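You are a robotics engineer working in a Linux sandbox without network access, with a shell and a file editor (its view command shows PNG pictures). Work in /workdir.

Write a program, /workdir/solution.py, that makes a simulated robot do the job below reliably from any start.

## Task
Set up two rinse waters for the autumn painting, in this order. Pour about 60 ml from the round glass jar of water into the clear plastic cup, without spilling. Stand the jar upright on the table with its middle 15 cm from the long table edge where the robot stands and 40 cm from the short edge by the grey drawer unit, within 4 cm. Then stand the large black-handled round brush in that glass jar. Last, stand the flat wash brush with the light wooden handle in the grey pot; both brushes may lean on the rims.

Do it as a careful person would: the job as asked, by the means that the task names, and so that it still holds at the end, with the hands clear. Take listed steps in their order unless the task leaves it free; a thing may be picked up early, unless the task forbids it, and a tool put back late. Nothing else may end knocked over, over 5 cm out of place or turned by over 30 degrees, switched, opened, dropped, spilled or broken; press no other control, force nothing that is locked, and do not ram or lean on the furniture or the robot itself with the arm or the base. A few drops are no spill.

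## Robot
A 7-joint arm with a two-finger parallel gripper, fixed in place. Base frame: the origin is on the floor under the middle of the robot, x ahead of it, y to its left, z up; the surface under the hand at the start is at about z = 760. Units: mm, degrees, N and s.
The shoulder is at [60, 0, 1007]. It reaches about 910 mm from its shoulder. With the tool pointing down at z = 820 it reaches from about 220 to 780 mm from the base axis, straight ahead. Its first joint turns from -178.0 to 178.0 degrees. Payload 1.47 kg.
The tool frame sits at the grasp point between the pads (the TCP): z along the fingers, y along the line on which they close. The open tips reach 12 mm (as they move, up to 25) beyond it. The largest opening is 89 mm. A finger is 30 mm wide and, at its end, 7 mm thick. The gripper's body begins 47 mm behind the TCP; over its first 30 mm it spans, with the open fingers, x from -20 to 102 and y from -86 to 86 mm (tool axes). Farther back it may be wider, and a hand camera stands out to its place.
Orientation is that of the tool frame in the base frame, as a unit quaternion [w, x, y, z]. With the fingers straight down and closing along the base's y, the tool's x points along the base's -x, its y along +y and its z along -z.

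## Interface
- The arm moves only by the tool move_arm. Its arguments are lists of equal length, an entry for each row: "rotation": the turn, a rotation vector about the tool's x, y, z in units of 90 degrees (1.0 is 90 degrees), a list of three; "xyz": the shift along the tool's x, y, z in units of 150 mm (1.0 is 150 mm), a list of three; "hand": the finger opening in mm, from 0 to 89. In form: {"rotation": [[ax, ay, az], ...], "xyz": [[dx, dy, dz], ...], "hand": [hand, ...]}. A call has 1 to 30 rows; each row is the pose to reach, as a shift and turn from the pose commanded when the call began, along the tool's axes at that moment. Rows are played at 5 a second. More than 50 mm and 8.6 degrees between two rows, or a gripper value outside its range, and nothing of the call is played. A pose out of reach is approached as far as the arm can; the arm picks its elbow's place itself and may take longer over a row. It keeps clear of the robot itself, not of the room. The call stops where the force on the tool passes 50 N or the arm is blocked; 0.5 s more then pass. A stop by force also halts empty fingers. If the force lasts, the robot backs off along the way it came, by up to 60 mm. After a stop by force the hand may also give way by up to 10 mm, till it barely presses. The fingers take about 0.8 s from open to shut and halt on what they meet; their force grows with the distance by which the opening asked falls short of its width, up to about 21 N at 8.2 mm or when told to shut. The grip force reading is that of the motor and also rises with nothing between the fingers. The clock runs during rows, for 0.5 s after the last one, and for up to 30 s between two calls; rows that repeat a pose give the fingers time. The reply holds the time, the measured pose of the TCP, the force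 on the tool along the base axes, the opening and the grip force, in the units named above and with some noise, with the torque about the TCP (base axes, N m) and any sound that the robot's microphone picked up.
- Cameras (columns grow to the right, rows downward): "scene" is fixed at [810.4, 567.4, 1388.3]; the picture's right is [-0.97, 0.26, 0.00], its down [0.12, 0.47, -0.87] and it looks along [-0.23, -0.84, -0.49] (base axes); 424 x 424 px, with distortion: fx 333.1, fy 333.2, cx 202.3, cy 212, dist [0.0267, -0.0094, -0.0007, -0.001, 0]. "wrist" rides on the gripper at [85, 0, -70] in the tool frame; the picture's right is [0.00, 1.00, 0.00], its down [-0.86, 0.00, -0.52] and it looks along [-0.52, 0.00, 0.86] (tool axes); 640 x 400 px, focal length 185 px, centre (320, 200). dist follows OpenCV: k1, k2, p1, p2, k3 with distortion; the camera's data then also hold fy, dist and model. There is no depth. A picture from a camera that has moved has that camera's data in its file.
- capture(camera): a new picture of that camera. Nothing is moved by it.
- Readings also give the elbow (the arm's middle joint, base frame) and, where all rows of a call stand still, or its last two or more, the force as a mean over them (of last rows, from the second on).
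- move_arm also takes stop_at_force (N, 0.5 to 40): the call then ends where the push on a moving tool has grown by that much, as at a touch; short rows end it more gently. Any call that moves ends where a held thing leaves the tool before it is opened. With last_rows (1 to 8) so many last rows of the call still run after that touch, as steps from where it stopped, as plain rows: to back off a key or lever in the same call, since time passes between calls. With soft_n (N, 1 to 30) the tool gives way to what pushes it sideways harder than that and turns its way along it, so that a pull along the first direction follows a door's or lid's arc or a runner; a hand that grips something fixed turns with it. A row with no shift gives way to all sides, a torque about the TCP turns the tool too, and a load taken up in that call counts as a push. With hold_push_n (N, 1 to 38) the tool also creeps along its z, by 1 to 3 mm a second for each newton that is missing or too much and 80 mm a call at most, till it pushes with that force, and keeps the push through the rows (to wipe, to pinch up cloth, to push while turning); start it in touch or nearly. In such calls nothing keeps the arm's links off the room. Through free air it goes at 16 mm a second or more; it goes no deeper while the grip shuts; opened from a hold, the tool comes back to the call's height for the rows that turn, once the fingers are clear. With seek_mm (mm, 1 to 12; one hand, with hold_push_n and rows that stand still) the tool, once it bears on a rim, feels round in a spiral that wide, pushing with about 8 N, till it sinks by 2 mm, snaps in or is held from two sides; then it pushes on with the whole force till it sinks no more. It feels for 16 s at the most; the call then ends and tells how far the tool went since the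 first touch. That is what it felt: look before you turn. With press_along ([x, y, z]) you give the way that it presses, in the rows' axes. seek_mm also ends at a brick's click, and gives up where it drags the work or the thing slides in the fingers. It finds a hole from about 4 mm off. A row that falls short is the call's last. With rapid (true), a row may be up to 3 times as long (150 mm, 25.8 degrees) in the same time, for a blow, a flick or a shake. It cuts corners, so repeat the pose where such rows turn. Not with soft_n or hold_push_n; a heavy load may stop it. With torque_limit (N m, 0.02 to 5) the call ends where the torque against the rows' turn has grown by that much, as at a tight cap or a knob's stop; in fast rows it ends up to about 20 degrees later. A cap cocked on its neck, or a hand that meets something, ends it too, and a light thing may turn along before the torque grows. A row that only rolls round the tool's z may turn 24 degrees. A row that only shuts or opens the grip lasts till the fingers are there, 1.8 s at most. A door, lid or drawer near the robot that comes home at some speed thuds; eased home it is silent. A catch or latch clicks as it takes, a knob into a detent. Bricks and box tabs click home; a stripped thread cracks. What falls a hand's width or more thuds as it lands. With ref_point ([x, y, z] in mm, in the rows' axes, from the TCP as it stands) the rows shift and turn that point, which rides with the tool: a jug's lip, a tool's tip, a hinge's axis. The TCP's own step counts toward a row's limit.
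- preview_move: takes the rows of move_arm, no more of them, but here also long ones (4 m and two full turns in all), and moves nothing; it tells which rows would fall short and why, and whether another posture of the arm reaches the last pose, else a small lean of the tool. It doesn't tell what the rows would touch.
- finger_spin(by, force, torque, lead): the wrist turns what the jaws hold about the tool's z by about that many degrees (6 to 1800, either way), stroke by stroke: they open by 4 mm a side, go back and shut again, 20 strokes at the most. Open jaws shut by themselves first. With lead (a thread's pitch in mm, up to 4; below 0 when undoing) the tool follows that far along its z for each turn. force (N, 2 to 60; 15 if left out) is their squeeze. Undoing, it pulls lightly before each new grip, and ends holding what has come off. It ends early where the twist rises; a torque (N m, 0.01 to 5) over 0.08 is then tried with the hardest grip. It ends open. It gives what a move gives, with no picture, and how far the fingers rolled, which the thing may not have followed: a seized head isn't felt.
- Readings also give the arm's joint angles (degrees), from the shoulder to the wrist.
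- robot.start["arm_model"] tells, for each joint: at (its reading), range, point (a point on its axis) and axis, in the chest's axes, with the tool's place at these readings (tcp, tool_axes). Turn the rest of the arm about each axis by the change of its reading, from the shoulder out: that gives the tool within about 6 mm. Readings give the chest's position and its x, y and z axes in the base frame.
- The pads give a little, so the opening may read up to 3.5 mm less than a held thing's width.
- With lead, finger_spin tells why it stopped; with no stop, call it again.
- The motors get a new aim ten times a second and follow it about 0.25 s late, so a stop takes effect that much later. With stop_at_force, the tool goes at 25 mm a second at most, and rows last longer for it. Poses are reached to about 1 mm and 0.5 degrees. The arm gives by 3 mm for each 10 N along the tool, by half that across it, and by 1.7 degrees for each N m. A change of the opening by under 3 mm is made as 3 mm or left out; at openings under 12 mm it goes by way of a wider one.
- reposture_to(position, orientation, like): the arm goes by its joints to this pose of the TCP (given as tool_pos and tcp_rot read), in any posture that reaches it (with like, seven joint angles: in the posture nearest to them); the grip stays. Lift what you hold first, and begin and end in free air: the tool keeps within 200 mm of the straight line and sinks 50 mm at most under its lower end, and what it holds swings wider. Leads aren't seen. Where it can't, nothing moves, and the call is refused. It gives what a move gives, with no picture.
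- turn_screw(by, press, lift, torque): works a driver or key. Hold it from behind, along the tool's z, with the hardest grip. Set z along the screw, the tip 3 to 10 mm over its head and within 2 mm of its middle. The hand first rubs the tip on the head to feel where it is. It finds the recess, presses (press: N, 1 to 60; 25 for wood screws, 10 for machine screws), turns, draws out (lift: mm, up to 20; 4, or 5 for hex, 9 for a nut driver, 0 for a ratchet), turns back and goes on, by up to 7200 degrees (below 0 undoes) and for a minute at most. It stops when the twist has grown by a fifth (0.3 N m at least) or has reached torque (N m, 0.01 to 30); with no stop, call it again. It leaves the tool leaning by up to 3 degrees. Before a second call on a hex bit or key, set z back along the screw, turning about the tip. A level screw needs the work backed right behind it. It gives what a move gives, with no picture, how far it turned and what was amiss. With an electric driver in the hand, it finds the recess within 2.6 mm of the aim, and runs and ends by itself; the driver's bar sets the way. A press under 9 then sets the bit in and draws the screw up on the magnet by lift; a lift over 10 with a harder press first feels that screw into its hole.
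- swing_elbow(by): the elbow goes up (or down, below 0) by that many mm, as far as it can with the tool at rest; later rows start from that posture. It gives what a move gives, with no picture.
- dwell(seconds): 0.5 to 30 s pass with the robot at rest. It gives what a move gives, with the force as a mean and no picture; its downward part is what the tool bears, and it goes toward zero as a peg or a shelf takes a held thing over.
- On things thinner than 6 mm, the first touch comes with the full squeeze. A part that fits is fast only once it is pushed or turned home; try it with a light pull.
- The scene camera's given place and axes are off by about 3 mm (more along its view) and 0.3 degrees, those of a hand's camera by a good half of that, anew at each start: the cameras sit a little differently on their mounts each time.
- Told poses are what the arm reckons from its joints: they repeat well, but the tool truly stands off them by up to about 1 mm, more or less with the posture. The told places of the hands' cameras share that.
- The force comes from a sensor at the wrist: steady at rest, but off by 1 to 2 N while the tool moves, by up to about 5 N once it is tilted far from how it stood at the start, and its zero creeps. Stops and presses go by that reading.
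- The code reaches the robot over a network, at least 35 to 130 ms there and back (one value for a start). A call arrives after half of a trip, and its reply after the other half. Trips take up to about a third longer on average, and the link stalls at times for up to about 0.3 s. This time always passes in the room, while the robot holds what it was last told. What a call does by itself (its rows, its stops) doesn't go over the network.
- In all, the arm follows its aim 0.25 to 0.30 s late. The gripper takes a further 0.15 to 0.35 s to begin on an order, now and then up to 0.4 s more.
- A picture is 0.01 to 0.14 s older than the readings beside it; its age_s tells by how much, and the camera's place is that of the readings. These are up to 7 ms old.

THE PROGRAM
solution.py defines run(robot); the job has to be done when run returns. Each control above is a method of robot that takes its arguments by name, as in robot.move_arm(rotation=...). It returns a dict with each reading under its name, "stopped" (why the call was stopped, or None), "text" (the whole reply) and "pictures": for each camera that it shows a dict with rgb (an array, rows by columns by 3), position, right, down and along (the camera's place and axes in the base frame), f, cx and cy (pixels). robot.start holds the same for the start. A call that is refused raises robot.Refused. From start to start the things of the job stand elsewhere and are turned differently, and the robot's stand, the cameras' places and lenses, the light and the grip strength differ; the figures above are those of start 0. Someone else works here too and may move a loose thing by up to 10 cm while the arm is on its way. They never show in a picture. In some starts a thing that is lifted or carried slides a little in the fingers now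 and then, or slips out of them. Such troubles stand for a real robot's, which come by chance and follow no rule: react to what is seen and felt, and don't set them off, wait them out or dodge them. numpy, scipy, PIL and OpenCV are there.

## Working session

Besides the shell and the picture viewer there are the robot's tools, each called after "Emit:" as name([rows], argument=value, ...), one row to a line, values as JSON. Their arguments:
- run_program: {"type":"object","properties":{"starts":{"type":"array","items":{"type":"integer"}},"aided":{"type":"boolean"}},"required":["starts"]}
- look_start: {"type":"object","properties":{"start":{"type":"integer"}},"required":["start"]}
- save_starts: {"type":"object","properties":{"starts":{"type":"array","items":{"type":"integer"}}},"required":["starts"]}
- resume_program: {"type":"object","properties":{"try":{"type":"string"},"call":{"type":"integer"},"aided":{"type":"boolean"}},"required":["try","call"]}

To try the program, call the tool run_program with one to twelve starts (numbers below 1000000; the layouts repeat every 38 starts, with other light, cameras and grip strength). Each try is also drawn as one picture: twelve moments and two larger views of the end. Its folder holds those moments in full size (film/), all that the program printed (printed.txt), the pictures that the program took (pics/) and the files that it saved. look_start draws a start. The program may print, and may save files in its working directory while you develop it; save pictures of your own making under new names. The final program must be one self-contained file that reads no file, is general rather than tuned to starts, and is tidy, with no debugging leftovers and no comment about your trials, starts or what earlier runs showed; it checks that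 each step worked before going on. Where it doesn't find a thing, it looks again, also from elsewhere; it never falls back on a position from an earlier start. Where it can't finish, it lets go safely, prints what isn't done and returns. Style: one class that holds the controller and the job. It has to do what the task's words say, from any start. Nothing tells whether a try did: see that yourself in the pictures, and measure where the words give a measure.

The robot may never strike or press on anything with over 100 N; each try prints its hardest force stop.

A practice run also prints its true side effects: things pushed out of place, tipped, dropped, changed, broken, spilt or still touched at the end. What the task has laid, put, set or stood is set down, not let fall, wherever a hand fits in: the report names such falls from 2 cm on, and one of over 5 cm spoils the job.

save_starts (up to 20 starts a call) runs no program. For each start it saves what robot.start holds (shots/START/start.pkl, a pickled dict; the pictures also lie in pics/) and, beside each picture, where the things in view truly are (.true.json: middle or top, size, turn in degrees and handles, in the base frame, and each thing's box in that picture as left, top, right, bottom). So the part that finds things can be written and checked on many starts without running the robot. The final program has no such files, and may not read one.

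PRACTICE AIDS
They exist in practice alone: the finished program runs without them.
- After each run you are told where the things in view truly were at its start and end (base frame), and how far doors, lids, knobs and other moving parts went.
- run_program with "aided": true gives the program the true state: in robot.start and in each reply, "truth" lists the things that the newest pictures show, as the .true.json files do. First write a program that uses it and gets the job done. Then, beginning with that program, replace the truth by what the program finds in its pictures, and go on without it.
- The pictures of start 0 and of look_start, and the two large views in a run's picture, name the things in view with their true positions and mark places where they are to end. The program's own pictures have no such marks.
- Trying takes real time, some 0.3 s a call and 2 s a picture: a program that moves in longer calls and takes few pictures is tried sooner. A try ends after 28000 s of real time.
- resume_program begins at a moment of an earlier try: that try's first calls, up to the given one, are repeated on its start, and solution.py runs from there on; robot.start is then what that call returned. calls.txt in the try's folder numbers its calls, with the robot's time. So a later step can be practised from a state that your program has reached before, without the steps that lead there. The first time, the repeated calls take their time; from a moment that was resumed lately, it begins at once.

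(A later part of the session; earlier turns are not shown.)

```bash
cd /workdir; ls -la . dev; wc -l dev/*.py; cat dev/main.py
```

```text
.:
total 10268
drwxr-xr-x  7 agent agent    4096 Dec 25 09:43 .
drwxr-xr-x 22 root  root     4096 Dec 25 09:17 ..
drwxr-xr-x  3 agent agent    4096 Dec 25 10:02 dev
-rw-r--r--  1 agent agent 1670543 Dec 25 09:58 m.png
-rw-r--r--  1 agent agent 1596477 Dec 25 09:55 m2.png
-rw-r--r--  1 agent agent 3058059 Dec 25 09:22 m_scene.png
-rw-r--r--  1 agent agent 4152343 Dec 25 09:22 m_wrist.png
drwxr-xr-x  2 agent agent    4096 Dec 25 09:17 pics
drwxr-xr-x 13 agent agent    4096 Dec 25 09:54 runs
drwxr-xr-x 42 agent agent    4096 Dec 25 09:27 shots
-rw-r--r--  1 agent agent     762 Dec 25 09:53 solution.py
drwxr-xr-x  3 agent agent    4096 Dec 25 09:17 start0

dev:
total 4300
drwxr-xr-x 3 agent agent    4096 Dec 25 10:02 .
drwxr-xr-x 7 agent agent    4096 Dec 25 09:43 ..
drwxr-xr-x 2 agent agent    4096 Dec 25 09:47 __pycache__
-rw-r--r-- 1 agent agent    2364 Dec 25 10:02 aided.py
-rw-r--r-- 1 agent agent    2739 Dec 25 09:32 base.py
-rw-r--r-- 1 agent agent    1915 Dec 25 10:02 fake.py
-rw-r--r-- 1 agent agent     928 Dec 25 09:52 iktest.py
-rw-r--r-- 1 agent agent    2917 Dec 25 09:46 kin.py
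-rw-r--r-- 1 agent agent   31259 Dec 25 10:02 main.py
-rw-r--r-- 1 agent agent     686 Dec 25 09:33 mont.py
-rw-r--r-- 1 agent agent    1593 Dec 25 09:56 ortho.py
-rw-r--r-- 1 agent agent 4320508 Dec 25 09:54 shape.pkl
-rw-r--r-- 1 agent agent    1011 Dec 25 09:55 shape.py
-rw-r--r-- 1 agent agent     584 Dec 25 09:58 t.py
   43 dev/aided.py
   49 dev/base.py
   35 dev/fake.py
   24 dev/iktest.py
   55 dev/kin.py
  620 dev/main.py
   13 dev/mont.py
   27 dev/ortho.py
   20 dev/shape.py
   13 dev/t.py
  899 total
"""Sets up two rinse waters: pours from the jar into the cup, parks the jar, stands two brushes."""
import cv2
import numpy as np
from scipy import ndimage, optimize
from scipy.spatial.transform import Rotation

TABLE = 760.0                 # height of the table top
PARK = (150.0, 400.0)         # the jar's place, from the long and the short table edge
DOSE = 60.0                   # ml to pour
OPEN, SHUT = 89.0, 0.0
UP = np.array([0.0, 0.0, 1.0])

# Vessels: height and outer radius at the rim.
JAR_H, JAR_R = 96.0, 35.0
CUP_H, CUP_R = 96.0, 40.0
POT_H, POT_R = 120.0, 50.0
JAR_WALL = ([0, 4, 10, 20, 33, 55, 70, 83, 96], [29, 34, 38.5, 42, 43.5, 42.2, 40.3, 38, 35])

LIP_AHEAD = -6.0              # the lip's place past the cup's middle: the stream carries forward
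AIR = 1060.0                  # from this height on the hand is clear of what stands on the table
CAMERA = np.array([85.0, 0.0, -70.0])
GRIP_ALONG = 162.0            # a brush is held this far from the end that goes down
BRUSHES = {
    "round brush": {"vessel": "jar", "bristles down": True, "length": 235.0, "opening": 22.0, "area": (300, 700)},
    "flat brush": {"vessel": "pot", "bristles down": False, "length": 210.0, "opening": 34.0, "area": (330, 170)}}
# How a brush leans in a vessel: the floor's height, the foot's distance from the middle, the lean.
SEATS = {"jar": (9.0, 18.0, 25.0), "pot": (13.0, 34.0, 33.0)}

# Keep-out boxes of the room: (from, to) across the table, (from, to) along it, and the top,
# measured from the table corner by the drawer unit.
ROOM = np.array([
    (0, 950, 0, 1900, 760), (335, 660, 595, 805, 783),           # table, palette
    (450, 720, 165, 405, 803), (620, 700, 40, 125, 825),         # dishes, sponge, tape, tub
    (485, 575, 15, 135, 985), (780, 950, 20, 300, 1045),         # spray bottle, paper roll
    (335, 950, -900, -33, 906), (935, 1100, -900, 1900, 2500),   # drawer unit, wall
    (315, 665, 850, 1110, 808), (690, 950, 1100, 1900, 900),     # easel foot, things behind it
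    (325, 390, 846, 1265, 850), (390, 450, 846, 1265, 892),      # sloping drawing board
    (450, 510, 846, 1265, 931), (510, 570, 846, 1265, 968),
    (570, 622, 846, 1265, 996), (590, 740, 925, 1050, 1060)], float)
COLUMNS = ((60, 0, 68, 1070), (-121, 159, 35, 2000))             # the robot's foot and its pole

# Balls that cover the hand, in the tool frame: x, y, z, radius.
HAND = np.array([
    (0, 0, -250, 46), (0, 0, -205, 42), (0, 0, -165, 42), (0, -42, -168, 14),
    (0, 20, -125, 38), (0, -20, -125, 38), (0, 24, -92, 33), (0, -24, -92, 33),
    (0, 30, -62, 25), (0, -30, -62, 25), (-42, 0, -110, 22), (-42, 0, -90, 22),
    (90, 0, -80, 20), (58, 0, -105, 10)], float)


class Setback(Exception):
    """A step did not work out."""


# ---------------------------------------------------------------- poses

def pose(place=(0, 0, 0), yaw=0.0, tilt=0.0, roll=0.0):
    """A 4 x 4 pose whose z axis is tilted from the vertical toward the heading yaw."""
    out = np.eye(4)
    out[:3, :3] = Rotation.from_euler("ZYZ", [yaw, tilt, roll], degrees=True).as_matrix()
    out[:3, 3] = place
    return out


def pointing(place, yaw, pitch):
    """The tool pointing pitch degrees below the heading yaw, with its camera on top."""
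    return pose(place, yaw, 90 + pitch, 180)


def shifted(start, by):
    out = np.array(start)
    out[..., :3, 3] += by
    return out


def backed(tool, by):
    return shifted(tool, -by * tool[:3, 2])


def between(a, b, parts):
    """Poses on the straight way from a to b (single or stacked), at the given fractions."""
    parts = np.asarray(parts, float)
    turn = Rotation.from_matrix((np.swapaxes(a[..., :3, :3], -1, -2) @ b[..., :3, :3]).reshape(-1, 3, 3))
    steps = turn.as_rotvec().reshape(a.shape[:-2] + (1, 3)) * parts[:, None]
    out = np.repeat(a[..., None, :, :], len(parts), -3)
    out[..., :3, :3] = out[..., :3, :3] @ Rotation.from_rotvec(steps.reshape(-1, 3)).as_matrix().reshape(
        steps.shape + (3,))
    out[..., :3, 3] += (b - a)[..., None, :3, 3] * parts[:, None]
    return out


def apart(a, b):
    """Distance (mm) and angle (degrees) between two poses."""
    angle = Rotation.from_matrix(a[:3, :3].T @ b[:3, :3]).magnitude()
    return np.linalg.norm(a[:3, 3] - b[:3, 3]), np.degrees(angle)


def heading(vector):
    return np.degrees(np.arctan2(vector[1], vector[0]))


def level(yaw):
    return np.array([np.cos(np.radians(yaw)), np.sin(np.radians(yaw)), 0.0])


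def at(xy, z):
    return np.array([xy[0], xy[1], z], float)


def wrapped(angle):
    return (angle + 180.0) % 360.0 - 180.0


def lip_height(tilt, ahead, clear=8.0):
    """How far over the cup's rim the jar's lip must be for the jar's wall to clear that rim."""
    h = np.linspace(0, JAR_H, 49)
    out, down = np.interp(h, *JAR_WALL) - JAR_R, JAR_H - h
    sin, cos = np.sin(np.radians(tilt)), np.cos(np.radians(tilt))
    inside = out * cos - down * sin + ahead + CUP_R + 2
    room = np.sqrt(np.maximum(clear ** 2 - np.minimum(inside, 0) ** 2, 0))
    return np.max((out * sin + down * cos + room)[inside > -clear])


class RinseWaters:
    """The arm's controller and the job."""

    def __init__(self, robot):
        self.robot = robot
        self.hand = OPEN
        self.note(robot.start)
        model = robot.start["arm_model"]
        chest = np.array(robot.start["chest position"])
        self.joint_zero = np.array(model["at"])
        self.joint_axis = np.array(model["axis"]) / np.linalg.norm(model["axis"], axis=1)[:, None]
        self.joint_point = np.array(model["point"]) + chest
        self.joint_range = np.array(model["range"])
        self.joint_range[3], self.joint_range[5] = (-15, 165), (-92, 140)    # short of folding onto itself
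        self.tool_zero = pose(np.array(model["tcp"]) + chest)
        self.tool_zero[:3, :3] = Rotation.from_matrix(np.transpose(model["tool_axes"])).as_matrix()
        self.corner = None            # pose of the table corner: x across the table, y along it
        self.place = {}               # where the jar, the cup and the pot stand
        self.bulk = {"jar": (40, TABLE + JAR_H), "cup": (CUP_R, TABLE + CUP_H), "pot": (POT_R, TABLE + POT_H)}
        self.random = np.random.default_rng(0)

    # ------------------------------------------------------------ motion

    def note(self, reply):
        w, x, y, z = reply["tcp_rot"]
        self.tool = pose(reply["tool_pos"])
        self.tool[:3, :3] = Rotation.from_quat([x, y, z, w]).as_matrix()
        self.joints = np.array(reply["joint angles"])
        self.gap = reply["finger_gap"]
        self.reply = reply

    def play(self, rows, hand=None, **options):
        """Plays tool poses as rows; returns why the arm stopped, or None."""
        self.hand = self.hand if hand is None else hand
        for first in range(0, len(rows), 30):
            local = np.linalg.inv(self.tool) @ np.array(rows[first:first + 30])
            self.note(self.robot.move_arm(
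                rotation=(Rotation.from_matrix(local[:, :3, :3]).as_rotvec() / (np.pi / 2)).tolist(),
                xyz=(local[:, :3, 3] / 150).tolist(), hand=[float(self.hand)] * len(local), **options))
            if self.reply["stopped"]:
                return self.reply["stopped"]
        return None

    def move(self, *stations, step=42.0, turn=7.5, smooth=False, hand=None):
        """Goes through the stations in straight lines; smooth legs start and end gently."""
        rows, last = [], self.tool
        for station in stations:
            length, angle = apart(last, station)
            count = int(np.ceil(max(length / step, angle / turn, 0.5) * (1.6 if smooth else 1)))
            parts = np.arange(1, count + 1) / count
            rows += list(between(last, station, (1 - np.cos(np.pi * parts)) / 2 if smooth else parts))
            last = station
            if smooth or station is stations[-1]:
                stopped, rows = self.play(rows, hand), []
                if stopped:
                    raise Setback(f"the arm stopped: {stopped}")
        length, angle = apart(self.tool, last)
        if length > 12 or angle > 4:
            raise Setback("the arm fell short of its aim")

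    def feel(self, target, force):
        """Creeps toward the target; tells whether something was touched on the way."""
        count = int(apart(self.tool, target)[0] / 3) + 1
        return bool(self.play(between(self.tool, target, np.arange(1, count + 1) / count), stop_at_force=force))

    def grip(self, opening):
        self.play([self.tool], opening)

    def take_posture(self, target, joints):
        x, y, z, w = Rotation.from_matrix(target[:3, :3]).as_quat()
        self.note(self.robot.reposture_to(position=target[:3, 3].tolist(), orientation=[w, x, y, z],
                                          like=joints.tolist()))

    # ------------------------------------------------------------ planning

    def links(self, joints):
        """Tool poses, joint axes and joint points for a stack of joint angles."""
        angle = np.radians(joints - self.joint_zero)
        turn, shift = np.tile(np.eye(3), (len(joints), 1, 1)), np.zeros((len(joints), 3))
        axes, points = [], []
        for i, (axis, point) in enumerate(zip(self.joint_axis, self.joint_point)):
            axes.append(turn @ axis)
            points.append(turn @ point + shift)
            cross = np.cross(np.eye(3), axis)
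            turn = turn @ (np.eye(3) + np.sin(angle[:, i, None, None]) * cross
                           + (1 - np.cos(angle[:, i, None, None])) * (cross @ cross))
            shift = points[-1] - turn @ point
        tool = np.tile(np.eye(4), (len(joints), 1, 1))
        tool[:, :3, :3], tool[:, :3, 3] = turn, shift
        return tool @ self.tool_zero, np.stack(axes, 1), np.stack(points, 1)

    def solve(self, joints, targets, rounds, damping=4.0):
        """Least joint motion toward the targets, as the arm does it; also gives what is missing."""
        for left in range(rounds, -1, -1):
            tool, axes, points = self.links(joints)
            twist = Rotation.from_matrix(targets[:, :3, :3] @ tool[:, :3, :3].transpose(0, 2, 1)).as_rotvec()
            error = np.hstack([(targets - tool)[:, :3, 3], 200 * twist])
            if not left:
                return joints, np.linalg.norm(error, axis=1)
            effect = np.concatenate([np.cross(axes, tool[:, None, :3, 3] - points), 200 * axes], 2)
            normal = effect.transpose(0, 2, 1) @ effect + damping ** 2 * np.eye(6)
            step = np.degrees(effect @ np.linalg.solve(normal, error[..., None]))[..., 0]
            joints = joints + step * (25 / np.maximum(np.abs(step).max(1, keepdims=True), 25))

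    def clearance(self, joints, opening, load=(), skip=()):
        """Least distance of the arm, the hand and its load from the room and the robot's foot."""
        tool, axes, points = self.links(joints)
        shoulder, elbow, wrist = points[:, 1], points[:, 3], points[:, 4]
        fingers = [ball for side in (-1, 1) for ball in (
            (0, side * (0.34 * opening + 42), -38 - 0.33 * opening, 15), (0, side * (opening / 2 + 4), -24, 16))]
        balls = np.array([*HAND, *fingers, *load])
        arm = [(0.35 * shoulder + 0.65 * elbow, 72), (elbow + 35 * axes[:, 3], 60), (elbow - 25 * axes[:, 3], 60),
               (wrist - 290 * axes[:, 4] + 15 * axes[:, 3], 58), (wrist - 235 * axes[:, 4], 48),
               (wrist - 190 * axes[:, 4], 46), (wrist - 150 * axes[:, 4], 44),
               (wrist - 100 * axes[:, 4] - 40 * axes[:, 5], 38), (wrist - 50 * axes[:, 4] - 58 * axes[:, 5], 36),
               (wrist - 52 * axes[:, 5], 42), (wrist + 5 * axes[:, 5], 44),
               ((wrist + tool[:, :3, 3] - 205 * tool[:, :3, 2]) / 2, 42)]
        centres = np.concatenate([np.stack([centre for centre, _ in arm], 1),
                                  balls[:, :3] @ tool[:, :3, :3].transpose(0, 2, 1) + tool[:, None, :3, 3]], 1)
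        radii = np.r_[[radius for _, radius in arm], balls[:, 3]]
        x, y, z = np.moveaxis(centres, -1, 0)
        free = np.full(x.shape, 1e3)
        if self.corner is not None:
            u, v, _ = np.moveaxis((centres - self.corner[:3, 3]) @ self.corner[:3, :3], -1, 0)
            for u0, u1, v0, v1, top in ROOM:
                free = np.minimum(free, np.sqrt((u - np.clip(u, u0, u1)) ** 2 + (v - np.clip(v, v0, v1)) ** 2
                                                + np.maximum(z - top, 0) ** 2))
        posts = [(*xy, *self.bulk[name]) for name, xy in self.place.items() if name not in skip]
        for i, (px, py, radius, top) in enumerate([*COLUMNS, *posts]):
            away = np.hypot(np.maximum(np.hypot(x - px, y - py) - radius, 0), np.maximum(z - top, 0))
            first = 3 if i == 0 else 0
            free[:, first:] = np.minimum(free, away)[:, first:]
        for part in (0.0, 0.35):
            upper_arm = (shoulder + part * (elbow - shoulder))[:, None]
            free[:, 8:] = np.minimum(free, np.linalg.norm(centres - upper_arm, axis=2) - 90)[:, 8:]
        return (free - radii).min(1)

    def judge(self, routes, joints, opening, load=(), skip=()):
        """Follows each route from its joint angles: the costs (over 100: unfit) and the last angles."""
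        routes = np.concatenate([self.links(joints)[0][:, None], routes], 1)
        room, slack = np.full((2, len(routes)), 1e3)
< truncated lines 307-353 >
... found = []
        for k in np.argsort(cost)[:16]:
            if cost[k] > 1000 or (len(found) >= 3 and min(found)[0] < cost[k] + 15):
                break
            found.append((cost[k] + sequel(index[k], last[k]), k))
        for total, k in sorted(found):
            if total < 1000:
                self.planned('prepare', total, report[k], first[k], last[k])
                try:
                    self.take_posture(routes[index[k], 0], first[k])
                    return index[k]
                except self.robot.Refused:
                    continue
        raise Setback("no clear way was found")

    def follow(self, plan):
        """The chosen option of a plan, unless none of its options is fit."""
        cost, option = plan
        self.planned('follow', cost, self.last)
        if cost > 1000:
            raise Setback("no clear way was found")
        return option

    def planned(self, *a):
        pass

    # ------------------------------------------------------------ looking

    def on_table(self, u, v):
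        return (self.corner @ [u, v, 0, 1])[:2]

    def view(self, xy, distance, steep=80.0, yaw=0.0):
        """Brings the hand camera to look at a spot on the table, from near the given direction."""
        options = [(yaw + turn, steep - flatter, distance + farther, abs(turn) / 6 + flatter / 2 + farther / 6)
                   for turn in (0, -25, 25, -50, 50, -80, 80) for flatter in (0, 12) for farther in (0, 70)]
        routes = []
        for turn, slope, away, _ in options:
            target = pointing((0, 0, 0), turn, slope - 13)
            eye = at(xy, TABLE + 40) - away * pointing((0, 0, 0), turn, slope)[:3, 2]
            routes.append([shifted(target, eye - target[:3, :3] @ CAMERA)])
        extra = [option[3] for option in options]
        cost, best = self.cheapest(routes, self.joints, self.hand, extra=extra)
        if cost < 35:
            self.planned('view', cost, self.last, options[best])
            self.move(*routes[best])
        else:
            self.rise()
            self.prepare(routes, extra, self.hand, lambda *_: 0.0)
        return self.look()

    def look(self):
        return self.robot.capture(camera="wrist")["pictures"]["wrist"]

    def rise(self):
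        """Takes the empty hand up into free air."""
        if self.tool[2, 3] < AIR - 10:
            inward = -level(heading(self.tool[:3, 3] - self.joint_point[1]))
            routes = [[shifted(self.tool, (AIR - self.tool[2, 3]) * UP + by * inward)] for by in (0, 60, 150, -80)]
            self.move(*routes[self.cheapest(routes, self.joints, self.hand)[1]])

    def survey(self):
        self.prepare([[pointing((400, -150, 1150), yaw, 65)] for yaw in (-20, -10)], [0, 0], OPEN, lambda *_: 0.0)
        self.find_corner([self.look()])
        pictures = [self.view(self.on_table(170, 200), 380), self.view(self.on_table(150, 620), 380)]
        self.find_corner(pictures)
        for name in ("pot", "cup"):
            self.place[name] = self.find(name, pictures)

    # ------------------------------------------------------------ the jar

    def jar_grasps(self, xy):
        """Ways to take the jar by its upper wall from the side: their costs and routes."""
        toward = heading(at(xy, 0) - self.joint_point[1])
        costs, routes = [], []
        for pitch in (28, 20, 12):
            for turn in (0, -8, 8, -16, 16, -24, 24):
                for short in (-4, 0, 3, 6, 9, 12):
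                    grasp = pointing(at(xy, TABLE + 81) - short * level(toward + turn), toward + turn, pitch)
                    from_shoulder = grasp[:3, 3] - 247 * grasp[:3, 2] - self.joint_point[1]
                    along = from_shoulder @ grasp[:3, 2]
                    if np.hypot(along, np.sqrt(from_shoulder @ from_shoulder - along ** 2) - 76) < 647:
                        break
                else:
                    continue
                bite = 14 * np.cos(np.radians(pitch)) - 15 * np.sin(np.radians(pitch)) - short
                hover = shifted(backed(grasp, 120), 15 * UP)
                for aside in (0, 60):
                    side = -aside * self.corner[:3, 1]
                    costs.append(1.5 * max(8 - bite, 0) + (28 - pitch) / 4 + abs(turn) / 8 + aside / 30)
                    routes.append([shifted(backed(hover, 80), 110 * UP + 2 * side), shifted(hover, side),
                                   shifted(backed(grasp, 58), 4 * UP), grasp])
        if not routes:
            raise Setback("the jar is out of reach")
        return costs, routes

    def jar_load(self, held):
        return [(*(held @ [0, 0, -depth, 1])[:3], radius) for depth, radius in ((18, 42), (52, 45))]

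    def pouring(self, held, yaw, tilt):
        """The tool's pose with the jar tilted and its lip over the cup."""
        jar = pose(yaw=yaw, tilt=tilt)
        lip = at(self.place["cup"], TABLE + CUP_H + lip_height(tilt, LIP_AHEAD)) + LIP_AHEAD * level(yaw)
        return shifted(jar, lip - JAR_R * jar[:3, 0]) @ np.linalg.inv(held)

    def plan_pour(self, joints, held):
        """From which side to pour, and by which way to get there with the jar upright."""
        tool = self.links(joints[None])[0][0]
        inward = -level(heading(tool[:3, 3] - self.joint_point[1]))
        options, routes = [], []
        for yaw in range(-135, 136, 15):
            over = shifted(self.pouring(held, yaw, 0), 12 * UP)
            for aside, back in ((0, 30), (110, 50), (0, -60)):
                high = shifted(tool, (over[2, 3] - tool[2, 3]) * UP + back * inward - aside * self.corner[:3, 1])
                options.append((yaw, [high, over]))
                routes.append([high, over] + [self.pouring(held, yaw, tilt) for tilt in (30, 58, 88)])
        routes = np.array(routes)
        carry, last = self.judge(routes[:, :2], np.tile(joints, (len(routes), 1)), 80, self.jar_load(held), ["jar", "cup"])
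        r1 = self.report
        tip, _ = self.judge(routes[:, 2:], last, 80, skip=["jar"])
        cost = carry + tip + 1000 * (np.maximum(carry, tip) > 100)
        self.last = np.r_[r1[np.argmin(cost)], self.report[np.argmin(cost)], options[np.argmin(cost)][0]]
        return cost.min(), options[np.argmin(cost)]

    def take_jar(self):
        """Finds the jar, grips it and lifts it a little; gives the pose of its rim in the tool frame."""
        xy = self.find("jar", [self.view(self.on_table(660, 560), 420, 62)])
        self.place["jar"] = xy
        costs, routes = self.jar_grasps(xy)

        def lifted(k, joints):
            grasp = routes[k][-1]
            cost, last = self.judge(shifted(grasp, 35 * UP)[None, None], joints[None], 80, skip=["jar"])
            return self.plan_pour(last[0], self.held_jar(grasp, xy))[0]

        route = np.array(routes[self.prepare(routes, costs, OPEN, lifted, ["jar"])])
        for k in range(len(route)):
            self.move(route[k], step=(42, 42, 25, 16)[k])
            seen = self.find("jar", [self.look()], xy)
            if np.linalg.norm(seen - xy) > 15:
                self.place["jar"] = seen
                self.move(*route[k::-1])
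                raise Setback("the jar is not where it was")
            route, xy = shifted(route, at(seen - xy, 0)), seen
        self.grip(SHUT)
        if not 70 < self.gap < 87:
            raise Setback("the jar is not in the fingers")
        held = self.held_jar(self.tool, xy)
        self.move(shifted(self.tool, 35 * UP), step=16, smooth=True)
        return held

    @staticmethod
    def held_jar(tool, xy):
        return np.linalg.inv(tool) @ pose(at(xy, TABLE + JAR_H), heading(tool[:3, 2]))

    def tilt(self, held, yaw, start, end, rate):
        count = int(np.ceil(abs(end - start) * 5 / rate))
        return [self.pouring(held, yaw, tilt) for tilt in np.linspace(start, end, count + 1)[1:]]

    def pour(self, held):
        self.look()
        yaw, way = self.follow(self.plan_pour(self.joints, held))
        self.move(*way, step=34, turn=6, smooth=True)
        self.look()
        self.play(self.tilt(held, yaw, 0, 45, 20))
        self.place["cup"] = self.find("cup", [self.look()], self.place["cup"])
        self.play(self.tilt(held, yaw, 45, 50, 20))
        self.note(self.robot.dwell(seconds=1.5))
        self.look()
        end = 77
        self.play(self.tilt(held, yaw, 50, end, 10) + [self.pouring(held, yaw, end)] * 6 + self.tilt(held, yaw, end, 45, 35))
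        self.look()
        self.play(self.tilt(held, yaw, 45, 50, 20))
        self.note(self.robot.dwell(seconds=1.5))
        self.look()
        self.play(self.tilt(held, yaw, 50, 0, 25))
        self.move(shifted(self.tool, 12 * UP))

    def park_jar(self, held):
        self.look()
        goal = self.on_table(*PARK)
        routes = []
        for yaw in range(-150, 151, 15):
            down = pose(at(goal, TABLE + JAR_H), yaw) @ np.linalg.inv(held)
            away = shifted(backed(down, 70), 25 * UP)
            routes.append([shifted(down, (self.tool[2, 3] - down[2, 3]) * UP), down, away, shifted(away, 110 * UP)])
        cost, best = self.cheapest(routes, self.joints, OPEN, skip=["jar"])
        over, down, away, clear = self.follow((cost, routes[best]))
        self.move(over, shifted(down, 8 * UP), step=34, turn=6, smooth=True)
        if not self.feel(shifted(down, -8 * UP), 2.0):
            raise Setback("the jar did not meet the table")
        self.grip(OPEN)
        self.place["jar"] = goal
        self.move(away, step=20)
        self.move(clear)
        self.place["jar"] = self.find("jar", [self.look()], goal)

    # ------------------------------------------------------------ the brushes

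    def brush_grasps(self, name, tip, butt):
        """Ways to pick up a lying brush: costs, routes, and the brush's pose in the tool frame.

        A brush's frame sits at the end that goes down into the vessel, with z along the brush."""
        costs, routes, holds = [], [], []
        ends = (tip, butt) if BRUSHES[name]["bristles down"] else (butt, tip)
        for penalty, (low, high) in ((0, ends), (40, ends[::-1])):
            brush = pose(at(low, TABLE + 6), heading(high - low), 90)
            for lean in (10, 0):
                for cant in (0, -14, 14):
                    sin, cos = np.sin(np.radians(lean)), np.cos(np.radians(lean))
                    hold = pose((0, 0, GRIP_ALONG), cant, 90 + lean)
                    hold = backed(hold, (25 * cos + 15 * sin - 4.5) / cos + abs(cant) / 5)
                    grasp = brush @ hold
                    costs.append(penalty + (10 - lean) / 3 + abs(cant))
                    routes.append([shifted(grasp, 240 * UP), shifted(grasp, 125 * UP), backed(grasp, 30), grasp])
                    holds.append(np.linalg.inv(hold))
        return costs, routes, holds

    def plan_stand(self, joints, held, vessel):
        """Toward which side to lean the brush in the vessel, and the way there."""
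        tool = self.links(joints[None])[0][0]
        floor, foot, lean = SEATS[vessel]
        middle = at(self.place[vessel], TABLE + floor)
        rim = self.bulk[vessel][1]
        routes = []
        for yaw in range(-180, 180, 15):
            def brush(out, up, tilt):
                return pose(middle - out * level(yaw) + up * UP, yaw, tilt) @ np.linalg.inv(held)
            seated = brush(foot, 0, lean)
            axis = level(yaw) * np.sin(np.radians(lean)) + UP * np.cos(np.radians(lean))
            over = brush(-4, rim + 22 - middle[2], lean - 10)
            routes.append([shifted(tool, (rim + 70 - tool[2, 3]) * UP), shifted(over, 25 * UP), over,
                           brush(foot / 2, 40, lean - 8), shifted(seated, 9 * axis), seated,
                           shifted(backed(seated, 45), 15 * UP)])
        routes = np.array(routes)
        load = [(*(held @ [0, 0, along, 1])[:3], 7) for along in (0, 45, 90, 220)]
        _, high = self.judge(routes[:1, :1], joints[None], 12)
        carry, last = self.judge(routes[:, 1:2], np.tile(high, (len(routes), 1)), 12, load)
        r1 = self.report
        stand, _ = self.judge(routes[:, 2:], last, 30)
        cost = carry + stand + 1000 * (np.maximum(carry, stand) > 100)
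        self.last = np.r_[r1[np.argmin(cost)], self.report[np.argmin(cost)], np.argmin(cost) * 15 - 180]
        return cost.min(), routes[np.argmin(cost)]

    def take_brush(self, name):
        """Finds the brush and grips it; gives its pose in the tool frame."""
        vessel = BRUSHES[name]["vessel"]
        ends = self.find_brush(name, [self.view(self.on_table(*BRUSHES[name]["area"]), 330)])
        costs, routes, holds = self.brush_grasps(name, *ends)
        self.rise()
        best = self.prepare(routes, costs, OPEN, lambda k, joints: self.plan_stand(joints, holds[k], vessel)[0])
        for k in (1, 2):
            self.move(routes[best][k], hand=OPEN if k == 1 else BRUSHES[name]["opening"])
            seen = self.find_brush(name, [self.look()], ends)
            if np.linalg.norm(seen - ends, axis=1).max() > 15:
                self.move(routes[best][1])
                raise Setback("the brush is not where it was")
            ends = seen
            routes = self.brush_grasps(name, *ends)[1]
        grasp = routes[best][3]
        self.move(backed(grasp, 8), step=15)
        touched = self.feel(backed(grasp, -6), 3.0)
        self.planned('touch', touched, (np.linalg.inv(grasp) @ self.tool)[:3, 3])
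        self.move(backed(self.tool, 1.5))
        self.grip(SHUT)
        if self.gap < 2.5:
            raise Setback("the brush is not in the fingers")
        return np.linalg.inv(self.tool) @ grasp @ holds[best]

    def stand_brush(self, name):
        vessel = BRUSHES[name]["vessel"]
        held = self.take_brush(name)
        self.look()
        route = self.follow(self.plan_stand(self.joints, held, vessel))
        self.move(route[0], step=30)
        self.look()
        self.move(route[1])
        self.find(vessel, [self.look()], self.place[vessel])
        self.robot.capture(camera="scene")
        self.move(*route[2:5], step=20, turn=4)
        self.look()
        touched = self.feel(between(route[4], route[5], [1.8])[0], 1.2)
        self.planned('seat', touched, (np.linalg.inv(route[5] @ held) @ self.tool @ held)[:3, 3])
        self.look()
        self.grip(32)
        self.move(route[6], step=15)
        self.look()
        self.rise()

    # ------------------------------------------------------------ the job

    def attempt(self, step, *arguments):
        for _ in range(4):
            try:
                return step(*arguments)
            except Setback as setback:
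                print("setback:", setback)
                self.grip(OPEN)
                self.rise()
        raise Setback("gave up")

    def run(self):
        self.survey()
        held = self.attempt(self.take_jar)
        self.pour(held)
        self.park_jar(held)
        for name in BRUSHES:
            self.attempt(self.stand_brush, name)


def run(robot):
    RinseWaters(robot).run()
```

```bash
cd /workdir; cat dev/aided.py dev/fake.py dev/kin.py dev/ortho.py dev/mont.py
```

```text
import numpy as np, pickle, os, sys, time
import main
from main import *
np.set_printoptions(precision=1,suppress=True,linewidth=170)
NAMES={'jar':'glass water jar','cup':'clear plastic cup','pot':'grey brush pot','round brush':'large round brush','flat brush':'flat wash brush'}
class Spy:
    def __init__(s,robot):
        s._r=robot; s.start=robot.start; s.Refused=robot.Refused; s.truth={}; s.log=[]; s.eat(robot.start); s.owner=None; s.n=0
    def eat(s,r):
        for t in r.get('truth') or []: s.truth[t['name']]=t
    def __getattr__(s,name):
        def f(**kw):
            r=getattr(s._r,name)(**kw); s.eat(r); s.n+=1
            o=s.owner
            if name=='capture':
                fr=sys._getframe(1); tag=[]
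                while fr and len(tag)<5:
                    tag.append(fr.f_code.co_name); fr=fr.f_back
                pic=r['pictures'].get(kw['camera'])
                if pic: s.log.append(dict(n=s.n,cam=kw['camera'],tag=tag,pic=pic,tool=o.tool.copy(),gap=o.gap,hand=o.hand,reply={k:v for k,v in o.reply.items() if k not in('pictures','truth')},truth={k:dict(s.truth[v]) for k,v in NAMES.items() if v in s.truth},fresh=[t['name'] for t in r.get('truth') or []],table=s.truth.get('painting table front')))
            elif r.get('stopped') and 'as much as was asked' not in r['stopped']: print('  !! call',s.n,r['stopped'])
            if r.get('sound'): print('  sound',s.n,r['sound'])
            return r
        return f
class Aided(RinseWaters):
    verbose=True
    def planned(s,*a):
        if s.verbose: print('  [%d t=%.0f]'%(s.robot.n,s.reply['t']),*[round(x,1) if isinstance(x,float) else x for x in a])
    def find_corner(s,pics):
        T=s.robot.truth['painting table front']['top']; s.corner=pose((T[0]-135,T[1]-885,0))
    def find(s,name,pics,near=None): return np.array(s.robot.truth[NAMES[name]]['centre'][:2])
    def find_brush(s,name,pics,near=None):
        t=s.robot.truth[NAMES[name]]; c=np.array(t['centre'][:2]); d=level(t['yaw'])[:2]*t['size'][0]/2
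        return np.array([c+d,c-d])
def run(robot,cls=Aided):
    spy=Spy(robot); job=cls(spy); spy.owner=job
    try: job.run()
    finally:
        if spy.log:
            import cv2
            for e in spy.log: e['pic']=dict(e['pic'],rgb=cv2.imencode('.png',e['pic']['rgb'])[1])
            pickle.dump(spy.log,open('log.pkl','wb'))
    return job
import sys,time,traceback
from aided import *
import kin
class Fake:
    class Refused(Exception): pass
    def __init__(s,k,jitter=None):
        s.start=dict(kin.load(k)); s.tr=kin.truth(k)
        if jitter: jitter(s.tr)
        s.start['truth']=list(s.tr.values()); s.m=RinseWaters(s); s.q=np.array(s.start['joint angles']); s.gap=89; s.t=0; s.minroom=1e3
    def rep(s,stopped=None):
        T=s.m.links(s.q[None])[0][0]; x,y,z,w=Rotation.from_matrix(T[:3,:3]).as_quat()
        return {'t':s.t,'tool_pos':T[:3,3],'tcp_rot':[w,x,y,z],'joint angles':s.q,'finger_gap':s.gap,'stopped':stopped,'truth':list(s.tr.values()),'mean force':[0,0,0]}
    def move_arm(s,rotation,xyz,hand,stop_at_force=None):
        T0=s.m.links(s.q[None])[0][0]; prev=T0
        for r,p in zip(rotation,xyz):
            L=pose(np.array(p)*150); L[:3,:3]=Rotation.from_rotvec(np.array(r)*np.pi/2).as_matrix(); T=T0@L
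            d,a=apart(prev,T); assert d<50 and a<8.6,(d,a)
            for U in between(prev,T,[.5,1]): s.q=s.m.solve(s.q[None],U[None],3)[0][0]
            prev=T; s.t+=.2
        s.t+=.5
        if hand[-1]==0 and s.gap==89: s.gap=80
        elif hand[-1]==0 and s.gap<50: s.gap=9
        elif hand[-1]>0:
            if s.gap==80: s.tr['glass water jar']=dict(s.tr['glass water jar'],centre=list(T[:3,3]))
            s.gap=hand[-1]
        return s.rep('as much as was asked' if stop_at_force else None)
    def reposture_to(s,position,orientation,like): s.q=np.array(like); s.t+=4; return s.rep()
    def dwell(s,seconds): return s.rep()
    def capture(s,camera): return {'pictures':{camera:None}}
if __name__=='__main__':
    for k in map(int,sys.argv[1:]):
        t=time.time(); print('start',k); f=Fake(k)
        try: run(f)
        except Exception as e: print('FAILED',repr(e)); traceback.print_exc(limit=-2) if not isinstance(e,Setback) else None
        print('   cpu %.1f sim %.0f'%(time.time()-t,f.t))
import numpy as np, pickle, json, cv2
from scipy.spatial.transform import Rotation as Rot
def unit(v): v=np.asarray(v,float); return v/np.linalg.norm(v)
def rodr(axis,a):
    return cv2.Rodrigues(np.asarray(axis,float)*a)[0]
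class Arm:
    def __init__(s,start):
        m=start['arm_model']; s.at=np.array(m['at']); s.axis=np.array([unit(a) for a in m['axis']]); 
        c=np.array(start['chest position']); s.pt=np.array(m['point'])+c; s.tcp=np.array(m['tcp'])+c
        s.R=np.array(m['tool_axes']).T; s.rng=np.array(m['range'])
    def fk(s,q,full=False):
        R=np.eye(3); t=np.zeros(3); ax=[];pt=[]
        for i in range(7):
            a=R@s.axis[i]; p=R@s.pt[i]+t; ax.append(a); pt.append(p)
            Q=rodr(a,np.radians(q[i]-s.at[i])); R=Q@R; t=Q@(t-p)+p
        if full: return R@s.tcp+t,R@s.R,np.array(ax),np.array(pt)
        return R@s.tcp+t,R@s.R
    def ik(s,p,R,q0,n=100,margin=3):
        q=np.array(q0,float)
        for _ in range(n):
            P,Q,ax,pt=s.fk(q,True)
            e=np.r_[p-P,200*Rot.from_matrix(R@Q.T).as_rotvec()]
            if np.linalg.norm(e)<0.05: break
            J=np.vstack([np.cross(ax,P-pt).T,200*ax.T])
            dq=np.degrees(J.T@np.linalg.solve(J@J.T+100*np.eye(6),e))
            dq*=min(1,15/np.abs(dq).max())
            q=np.clip(q+dq,s.rng[:,0]+margin,s.rng[:,1]-margin)
        return q,np.linalg.norm(e)
def project(pic,P):
    P=np.asarray(P,float); d=P-pic['position']
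    z=d@pic['along']; x=d@pic['right']/z; y=d@pic['down']/z
    if 'dist' in pic:
        k1,k2,p1,p2,k3=pic['dist']; r2=x*x+y*y; k=1+k1*r2+k2*r2**2+k3*r2**3
        x,y=x*k+2*p1*x*y+p2*(r2+2*x*x),y*k+p1*(r2+2*y*y)+2*p2*x*y
    return np.stack([pic['cx']+pic['f']*x,pic['cy']+pic.get('fy',pic['f'])*y],-1)
def onplane(pic,uv,z):
    uv=np.asarray(uv,float)
    d=pic['along']+np.multiply.outer((uv[...,0]-pic['cx'])/pic['f'],pic['right'])+np.multiply.outer((uv[...,1]-pic['cy'])/pic['f'],pic['down'])
    return pic['position']+d*((z-pic['position'][2])/d[...,2])[...,None]
def load(s): return pickle.load(open(f'/workdir/shots/{s}/start.pkl','rb'))
def truth(s):
    th={}
    for c in ('scene','wrist'):
        for t in json.load(open(f'/workdir/shots/{s}/pics/000_{c}.true.json'))['things']: th[t['name']]=t
    return th
def loadpic(f):
    d=json.load(open(f.replace('.png','.json'))); d={k:(np.array(v) if isinstance(v,list) else v) for k,v in d.items()}
    d['rgb']=cv2.imread(f)[...,::-1].copy(); return d
def virtual(pic,target,half,n=500,up=(0,0,1)):
    """perspective view from the camera centre on a vertical plane through target; returns image; axes in mm"""
    t=np.array(target,float); d=t-pic['position']; d[2]=0; d=unit(d); r=np.cross(d,[0,0,1])
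    g=(np.arange(n)+.5-n/2)*2*half/n
    P=t+g[None,:,None]*r-g[:,None,None]*np.array([0,0,1.])
    uv=project(pic,P).astype(np.float32)-.5
    return cv2.remap(pic['rgb'],uv[...,0],uv[...,1],cv2.INTER_CUBIC)
from base import *
import sys
def ortho(pic,z,x0,x1,y0,y1,mm=1):
    xs=np.arange(x1,x0,-mm); ys=np.arange(y1,y0,-mm)
    P=np.stack(np.broadcast_arrays(xs[:,None],ys[None,:],z),-1).astype(float)
    uv=project(pic,P).astype(np.float32)-.5
    uv[(P-pic['position'])@pic['along']<=1]=-10
    return cv2.remap(pic['rgb'],uv[...,0],uv[...,1],cv2.INTER_CUBIC)
def tri(obs):
    A=np.zeros((3,3));b=np.zeros(3)
    for pic,uv in obs:
        d=unit(onplane(pic,uv,0)-pic['position']); M=np.eye(3)-np.outer(d,d); A+=M; b+=M@pic['position']
    return np.linalg.solve(A,b)
if __name__=='__main__':
    L=lambda n: loadpic(f'../runs/004_start0/pics/{n}_wrist.png'); o=np.array([190,-810,0])
    print('counter corner',tri([(L('005'),(482,147)),(L('007'),(345,125)),(L('010'),(555,285))])-o)
    print('roll top',tri([(L('012'),(541,74)),(L('029'),(638,68))])-o, 'roll foot',onplane(L('010'),(385,75),760)-o)
    print('glass foot',onplane(L('010'),(435,85),760)-o)
    print('mast top',tri([(L('012'),(27,38)),(L('027'),(234,26)),(L('029'),(170,118))])-o)
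    print('board corner',tri([(L('012'),(125,146)),(L('014'),(131,138)),(L('017'),(136,124)),(L('029'),(288,211))])-o)
    print('small jar',tri([(L('005'),(389,17)),(L('010'),(455,134)),(L('012'),(552,231))])-o)
    print('wall',onplane(L('010'),(200,54),760)-o)
    ims=[ortho(L('032'),760,190,900,-860,200,1),ortho(L('005'),760,190,900,-860,200,1)]
    for im in ims:
        for u in range(0,711,100):
            for v in range(0,1001,100): cv2.circle(im,(1010-v,710-u),2,(255,0,0),-1)
    cv2.imwrite('../m.png',np.vstack(ims)[...,::-1])
import sys,glob
from PIL import Image, ImageDraw
def mont(files,cols,out='/workdir/m.png',scale=1,crop=None):
    ims=[Image.open(f).convert('RGB') for f in files]
    if crop: ims=[i.crop(crop) for i in ims]
    w=int(max(i.width for i in ims)*scale);h=int(max(i.height for i in ims)*scale)
    W=Image.new('RGB',(w*cols,h*((len(ims)+cols-1)//cols)))
    for k,(i,f) in enumerate(zip(ims,files)):
        i=i.resize((int(i.width*scale),int(i.height*scale)),Image.BICUBIC); ImageDraw.Draw(i).text((3,3),f.split('/')[-1],fill=(255,0,0))
        W.paste(i,(w*(k%cols),h*(k//cols)))
    W.save(out)
if __name__=='__main__':
    mont(sys.argv[3:],int(sys.argv[1]),scale=float(sys.argv[2]))
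```

```bash
cd /workdir; sed -n 268,345p dev/main.py
```

```text
            count = int(np.clip(size / 55, 2, 14))
            for targets in np.moveaxis(between(a, b, np.arange(1, count + 1) / count), 1, 0):
                before = joints
                joints, missing = self.solve(joints, targets, 4)
                jump = np.abs(joints - before).max(1)
                travel += jump
                fault = np.maximum(fault, np.maximum(missing - 1.0, (jump - 40) / 5))
                slack = np.minimum(slack, np.minimum(joints - self.joint_range[:, 0],
                                                     self.joint_range[:, 1] - joints).min(1))
                room = np.minimum(room, self.clearance(joints, opening, load, skip))
        cost = (30 * np.exp(-np.maximum(room, 0) / 14) + 20 * np.exp(-np.maximum(slack, 0) / 10) + travel / 60
                + 100 * ((fault > 0) | (room < 0) | (slack < 3)) + fault - np.minimum(room, 0))
        self.report = np.c_[room, slack, fault, travel]
        return cost, joints

    def cheapest(self, routes, joints, opening, load=(), skip=(), extra=0.0):
        """The cost and the index of the best of the routes from these joint angles."""
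        cost, _ = self.judge(np.array(routes), np.tile(joints, (len(routes), 1)), opening, load, skip)
        best = int(np.argmin(cost + extra))
        self.last = self.report[best]
        return (cost + extra)[best] + 1000 * (cost[best] > 100), best

    def postures(self, targets, count=8):
        """Various postures that reach the targets: the targets' indices and the joint angles."""
        index = np.repeat(np.arange(len(targets)), count)
        wrist = targets[index, :3, 3] - 250 * targets[index, :3, 2] - self.joint_point[1]
        joints = self.random.uniform([-45, -10, -60, 60, -160, -50, -150], [45, 50, 60, 120, 160, 100, 150],
                                     (len(index), 7))
        joints[:, 0] += heading(wrist.T)
        joints, _ = self.solve(joints, targets[index], 25, 40.0)
        joints, missing = self.solve(joints, targets[index], 10)
        joints = wrapped(joints)
        good = (missing < 1) & np.all((joints > self.joint_range[:, 0]) & (joints < self.joint_range[:, 1]), 1)
        return index[good], joints[good]

    def prepare(self, routes, extra, opening, sequel, skip=()):
        """Picks a route and a posture that also suit the sequel, and takes the route's first pose."""
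        routes = np.array(routes)
        index, first = self.postures(routes[:, 0])
        cost, last = self.judge(routes[index], first, opening, skip=skip)
        report = self.report
        cost += np.asarray(extra)[index] + 1000 * (cost > 100) + np.abs(first - self.joints).max(1) / 60
        found = []
        for k in np.argsort(cost)[:16]:
            if cost[k] > 1000 or (len(found) >= 3 and min(found)[0] < cost[k] + 15):
                break
            found.append((cost[k] + sequel(index[k], last[k]), k))
        for total, k in sorted(found):
            if total < 1000:
                self.planned('prepare', total, report[k], first[k], last[k])
                try:
                    self.take_posture(routes[index[k], 0], first[k])
                    return index[k]
                except self.robot.Refused:
                    continue
        raise Setback("no clear way was found")

    def follow(self, plan):
        """The chosen option of a plan, unless none of its options is fit."""
        cost, option = plan
        self.planned('follow', cost, self.last)
        if cost > 1000:
            raise Setback("no clear way was found")
        return option

    def planned(self, *a):
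        pass

    # ------------------------------------------------------------ looking

    def on_table(self, u, v):
        return (self.corner @ [u, v, 0, 1])[:2]

    def view(self, xy, distance, steep=80.0, yaw=0.0):
        """Brings the hand camera to look at a spot on the table, from near the given direction."""
        options = [(yaw + turn, steep - flatter, distance + farther, abs(turn) / 6 + flatter / 2 + farther / 6)
                   for turn in (0, -25, 25, -50, 50, -80, 80) for flatter in (0, 12) for farther in (0, 70)]
        routes = []
```

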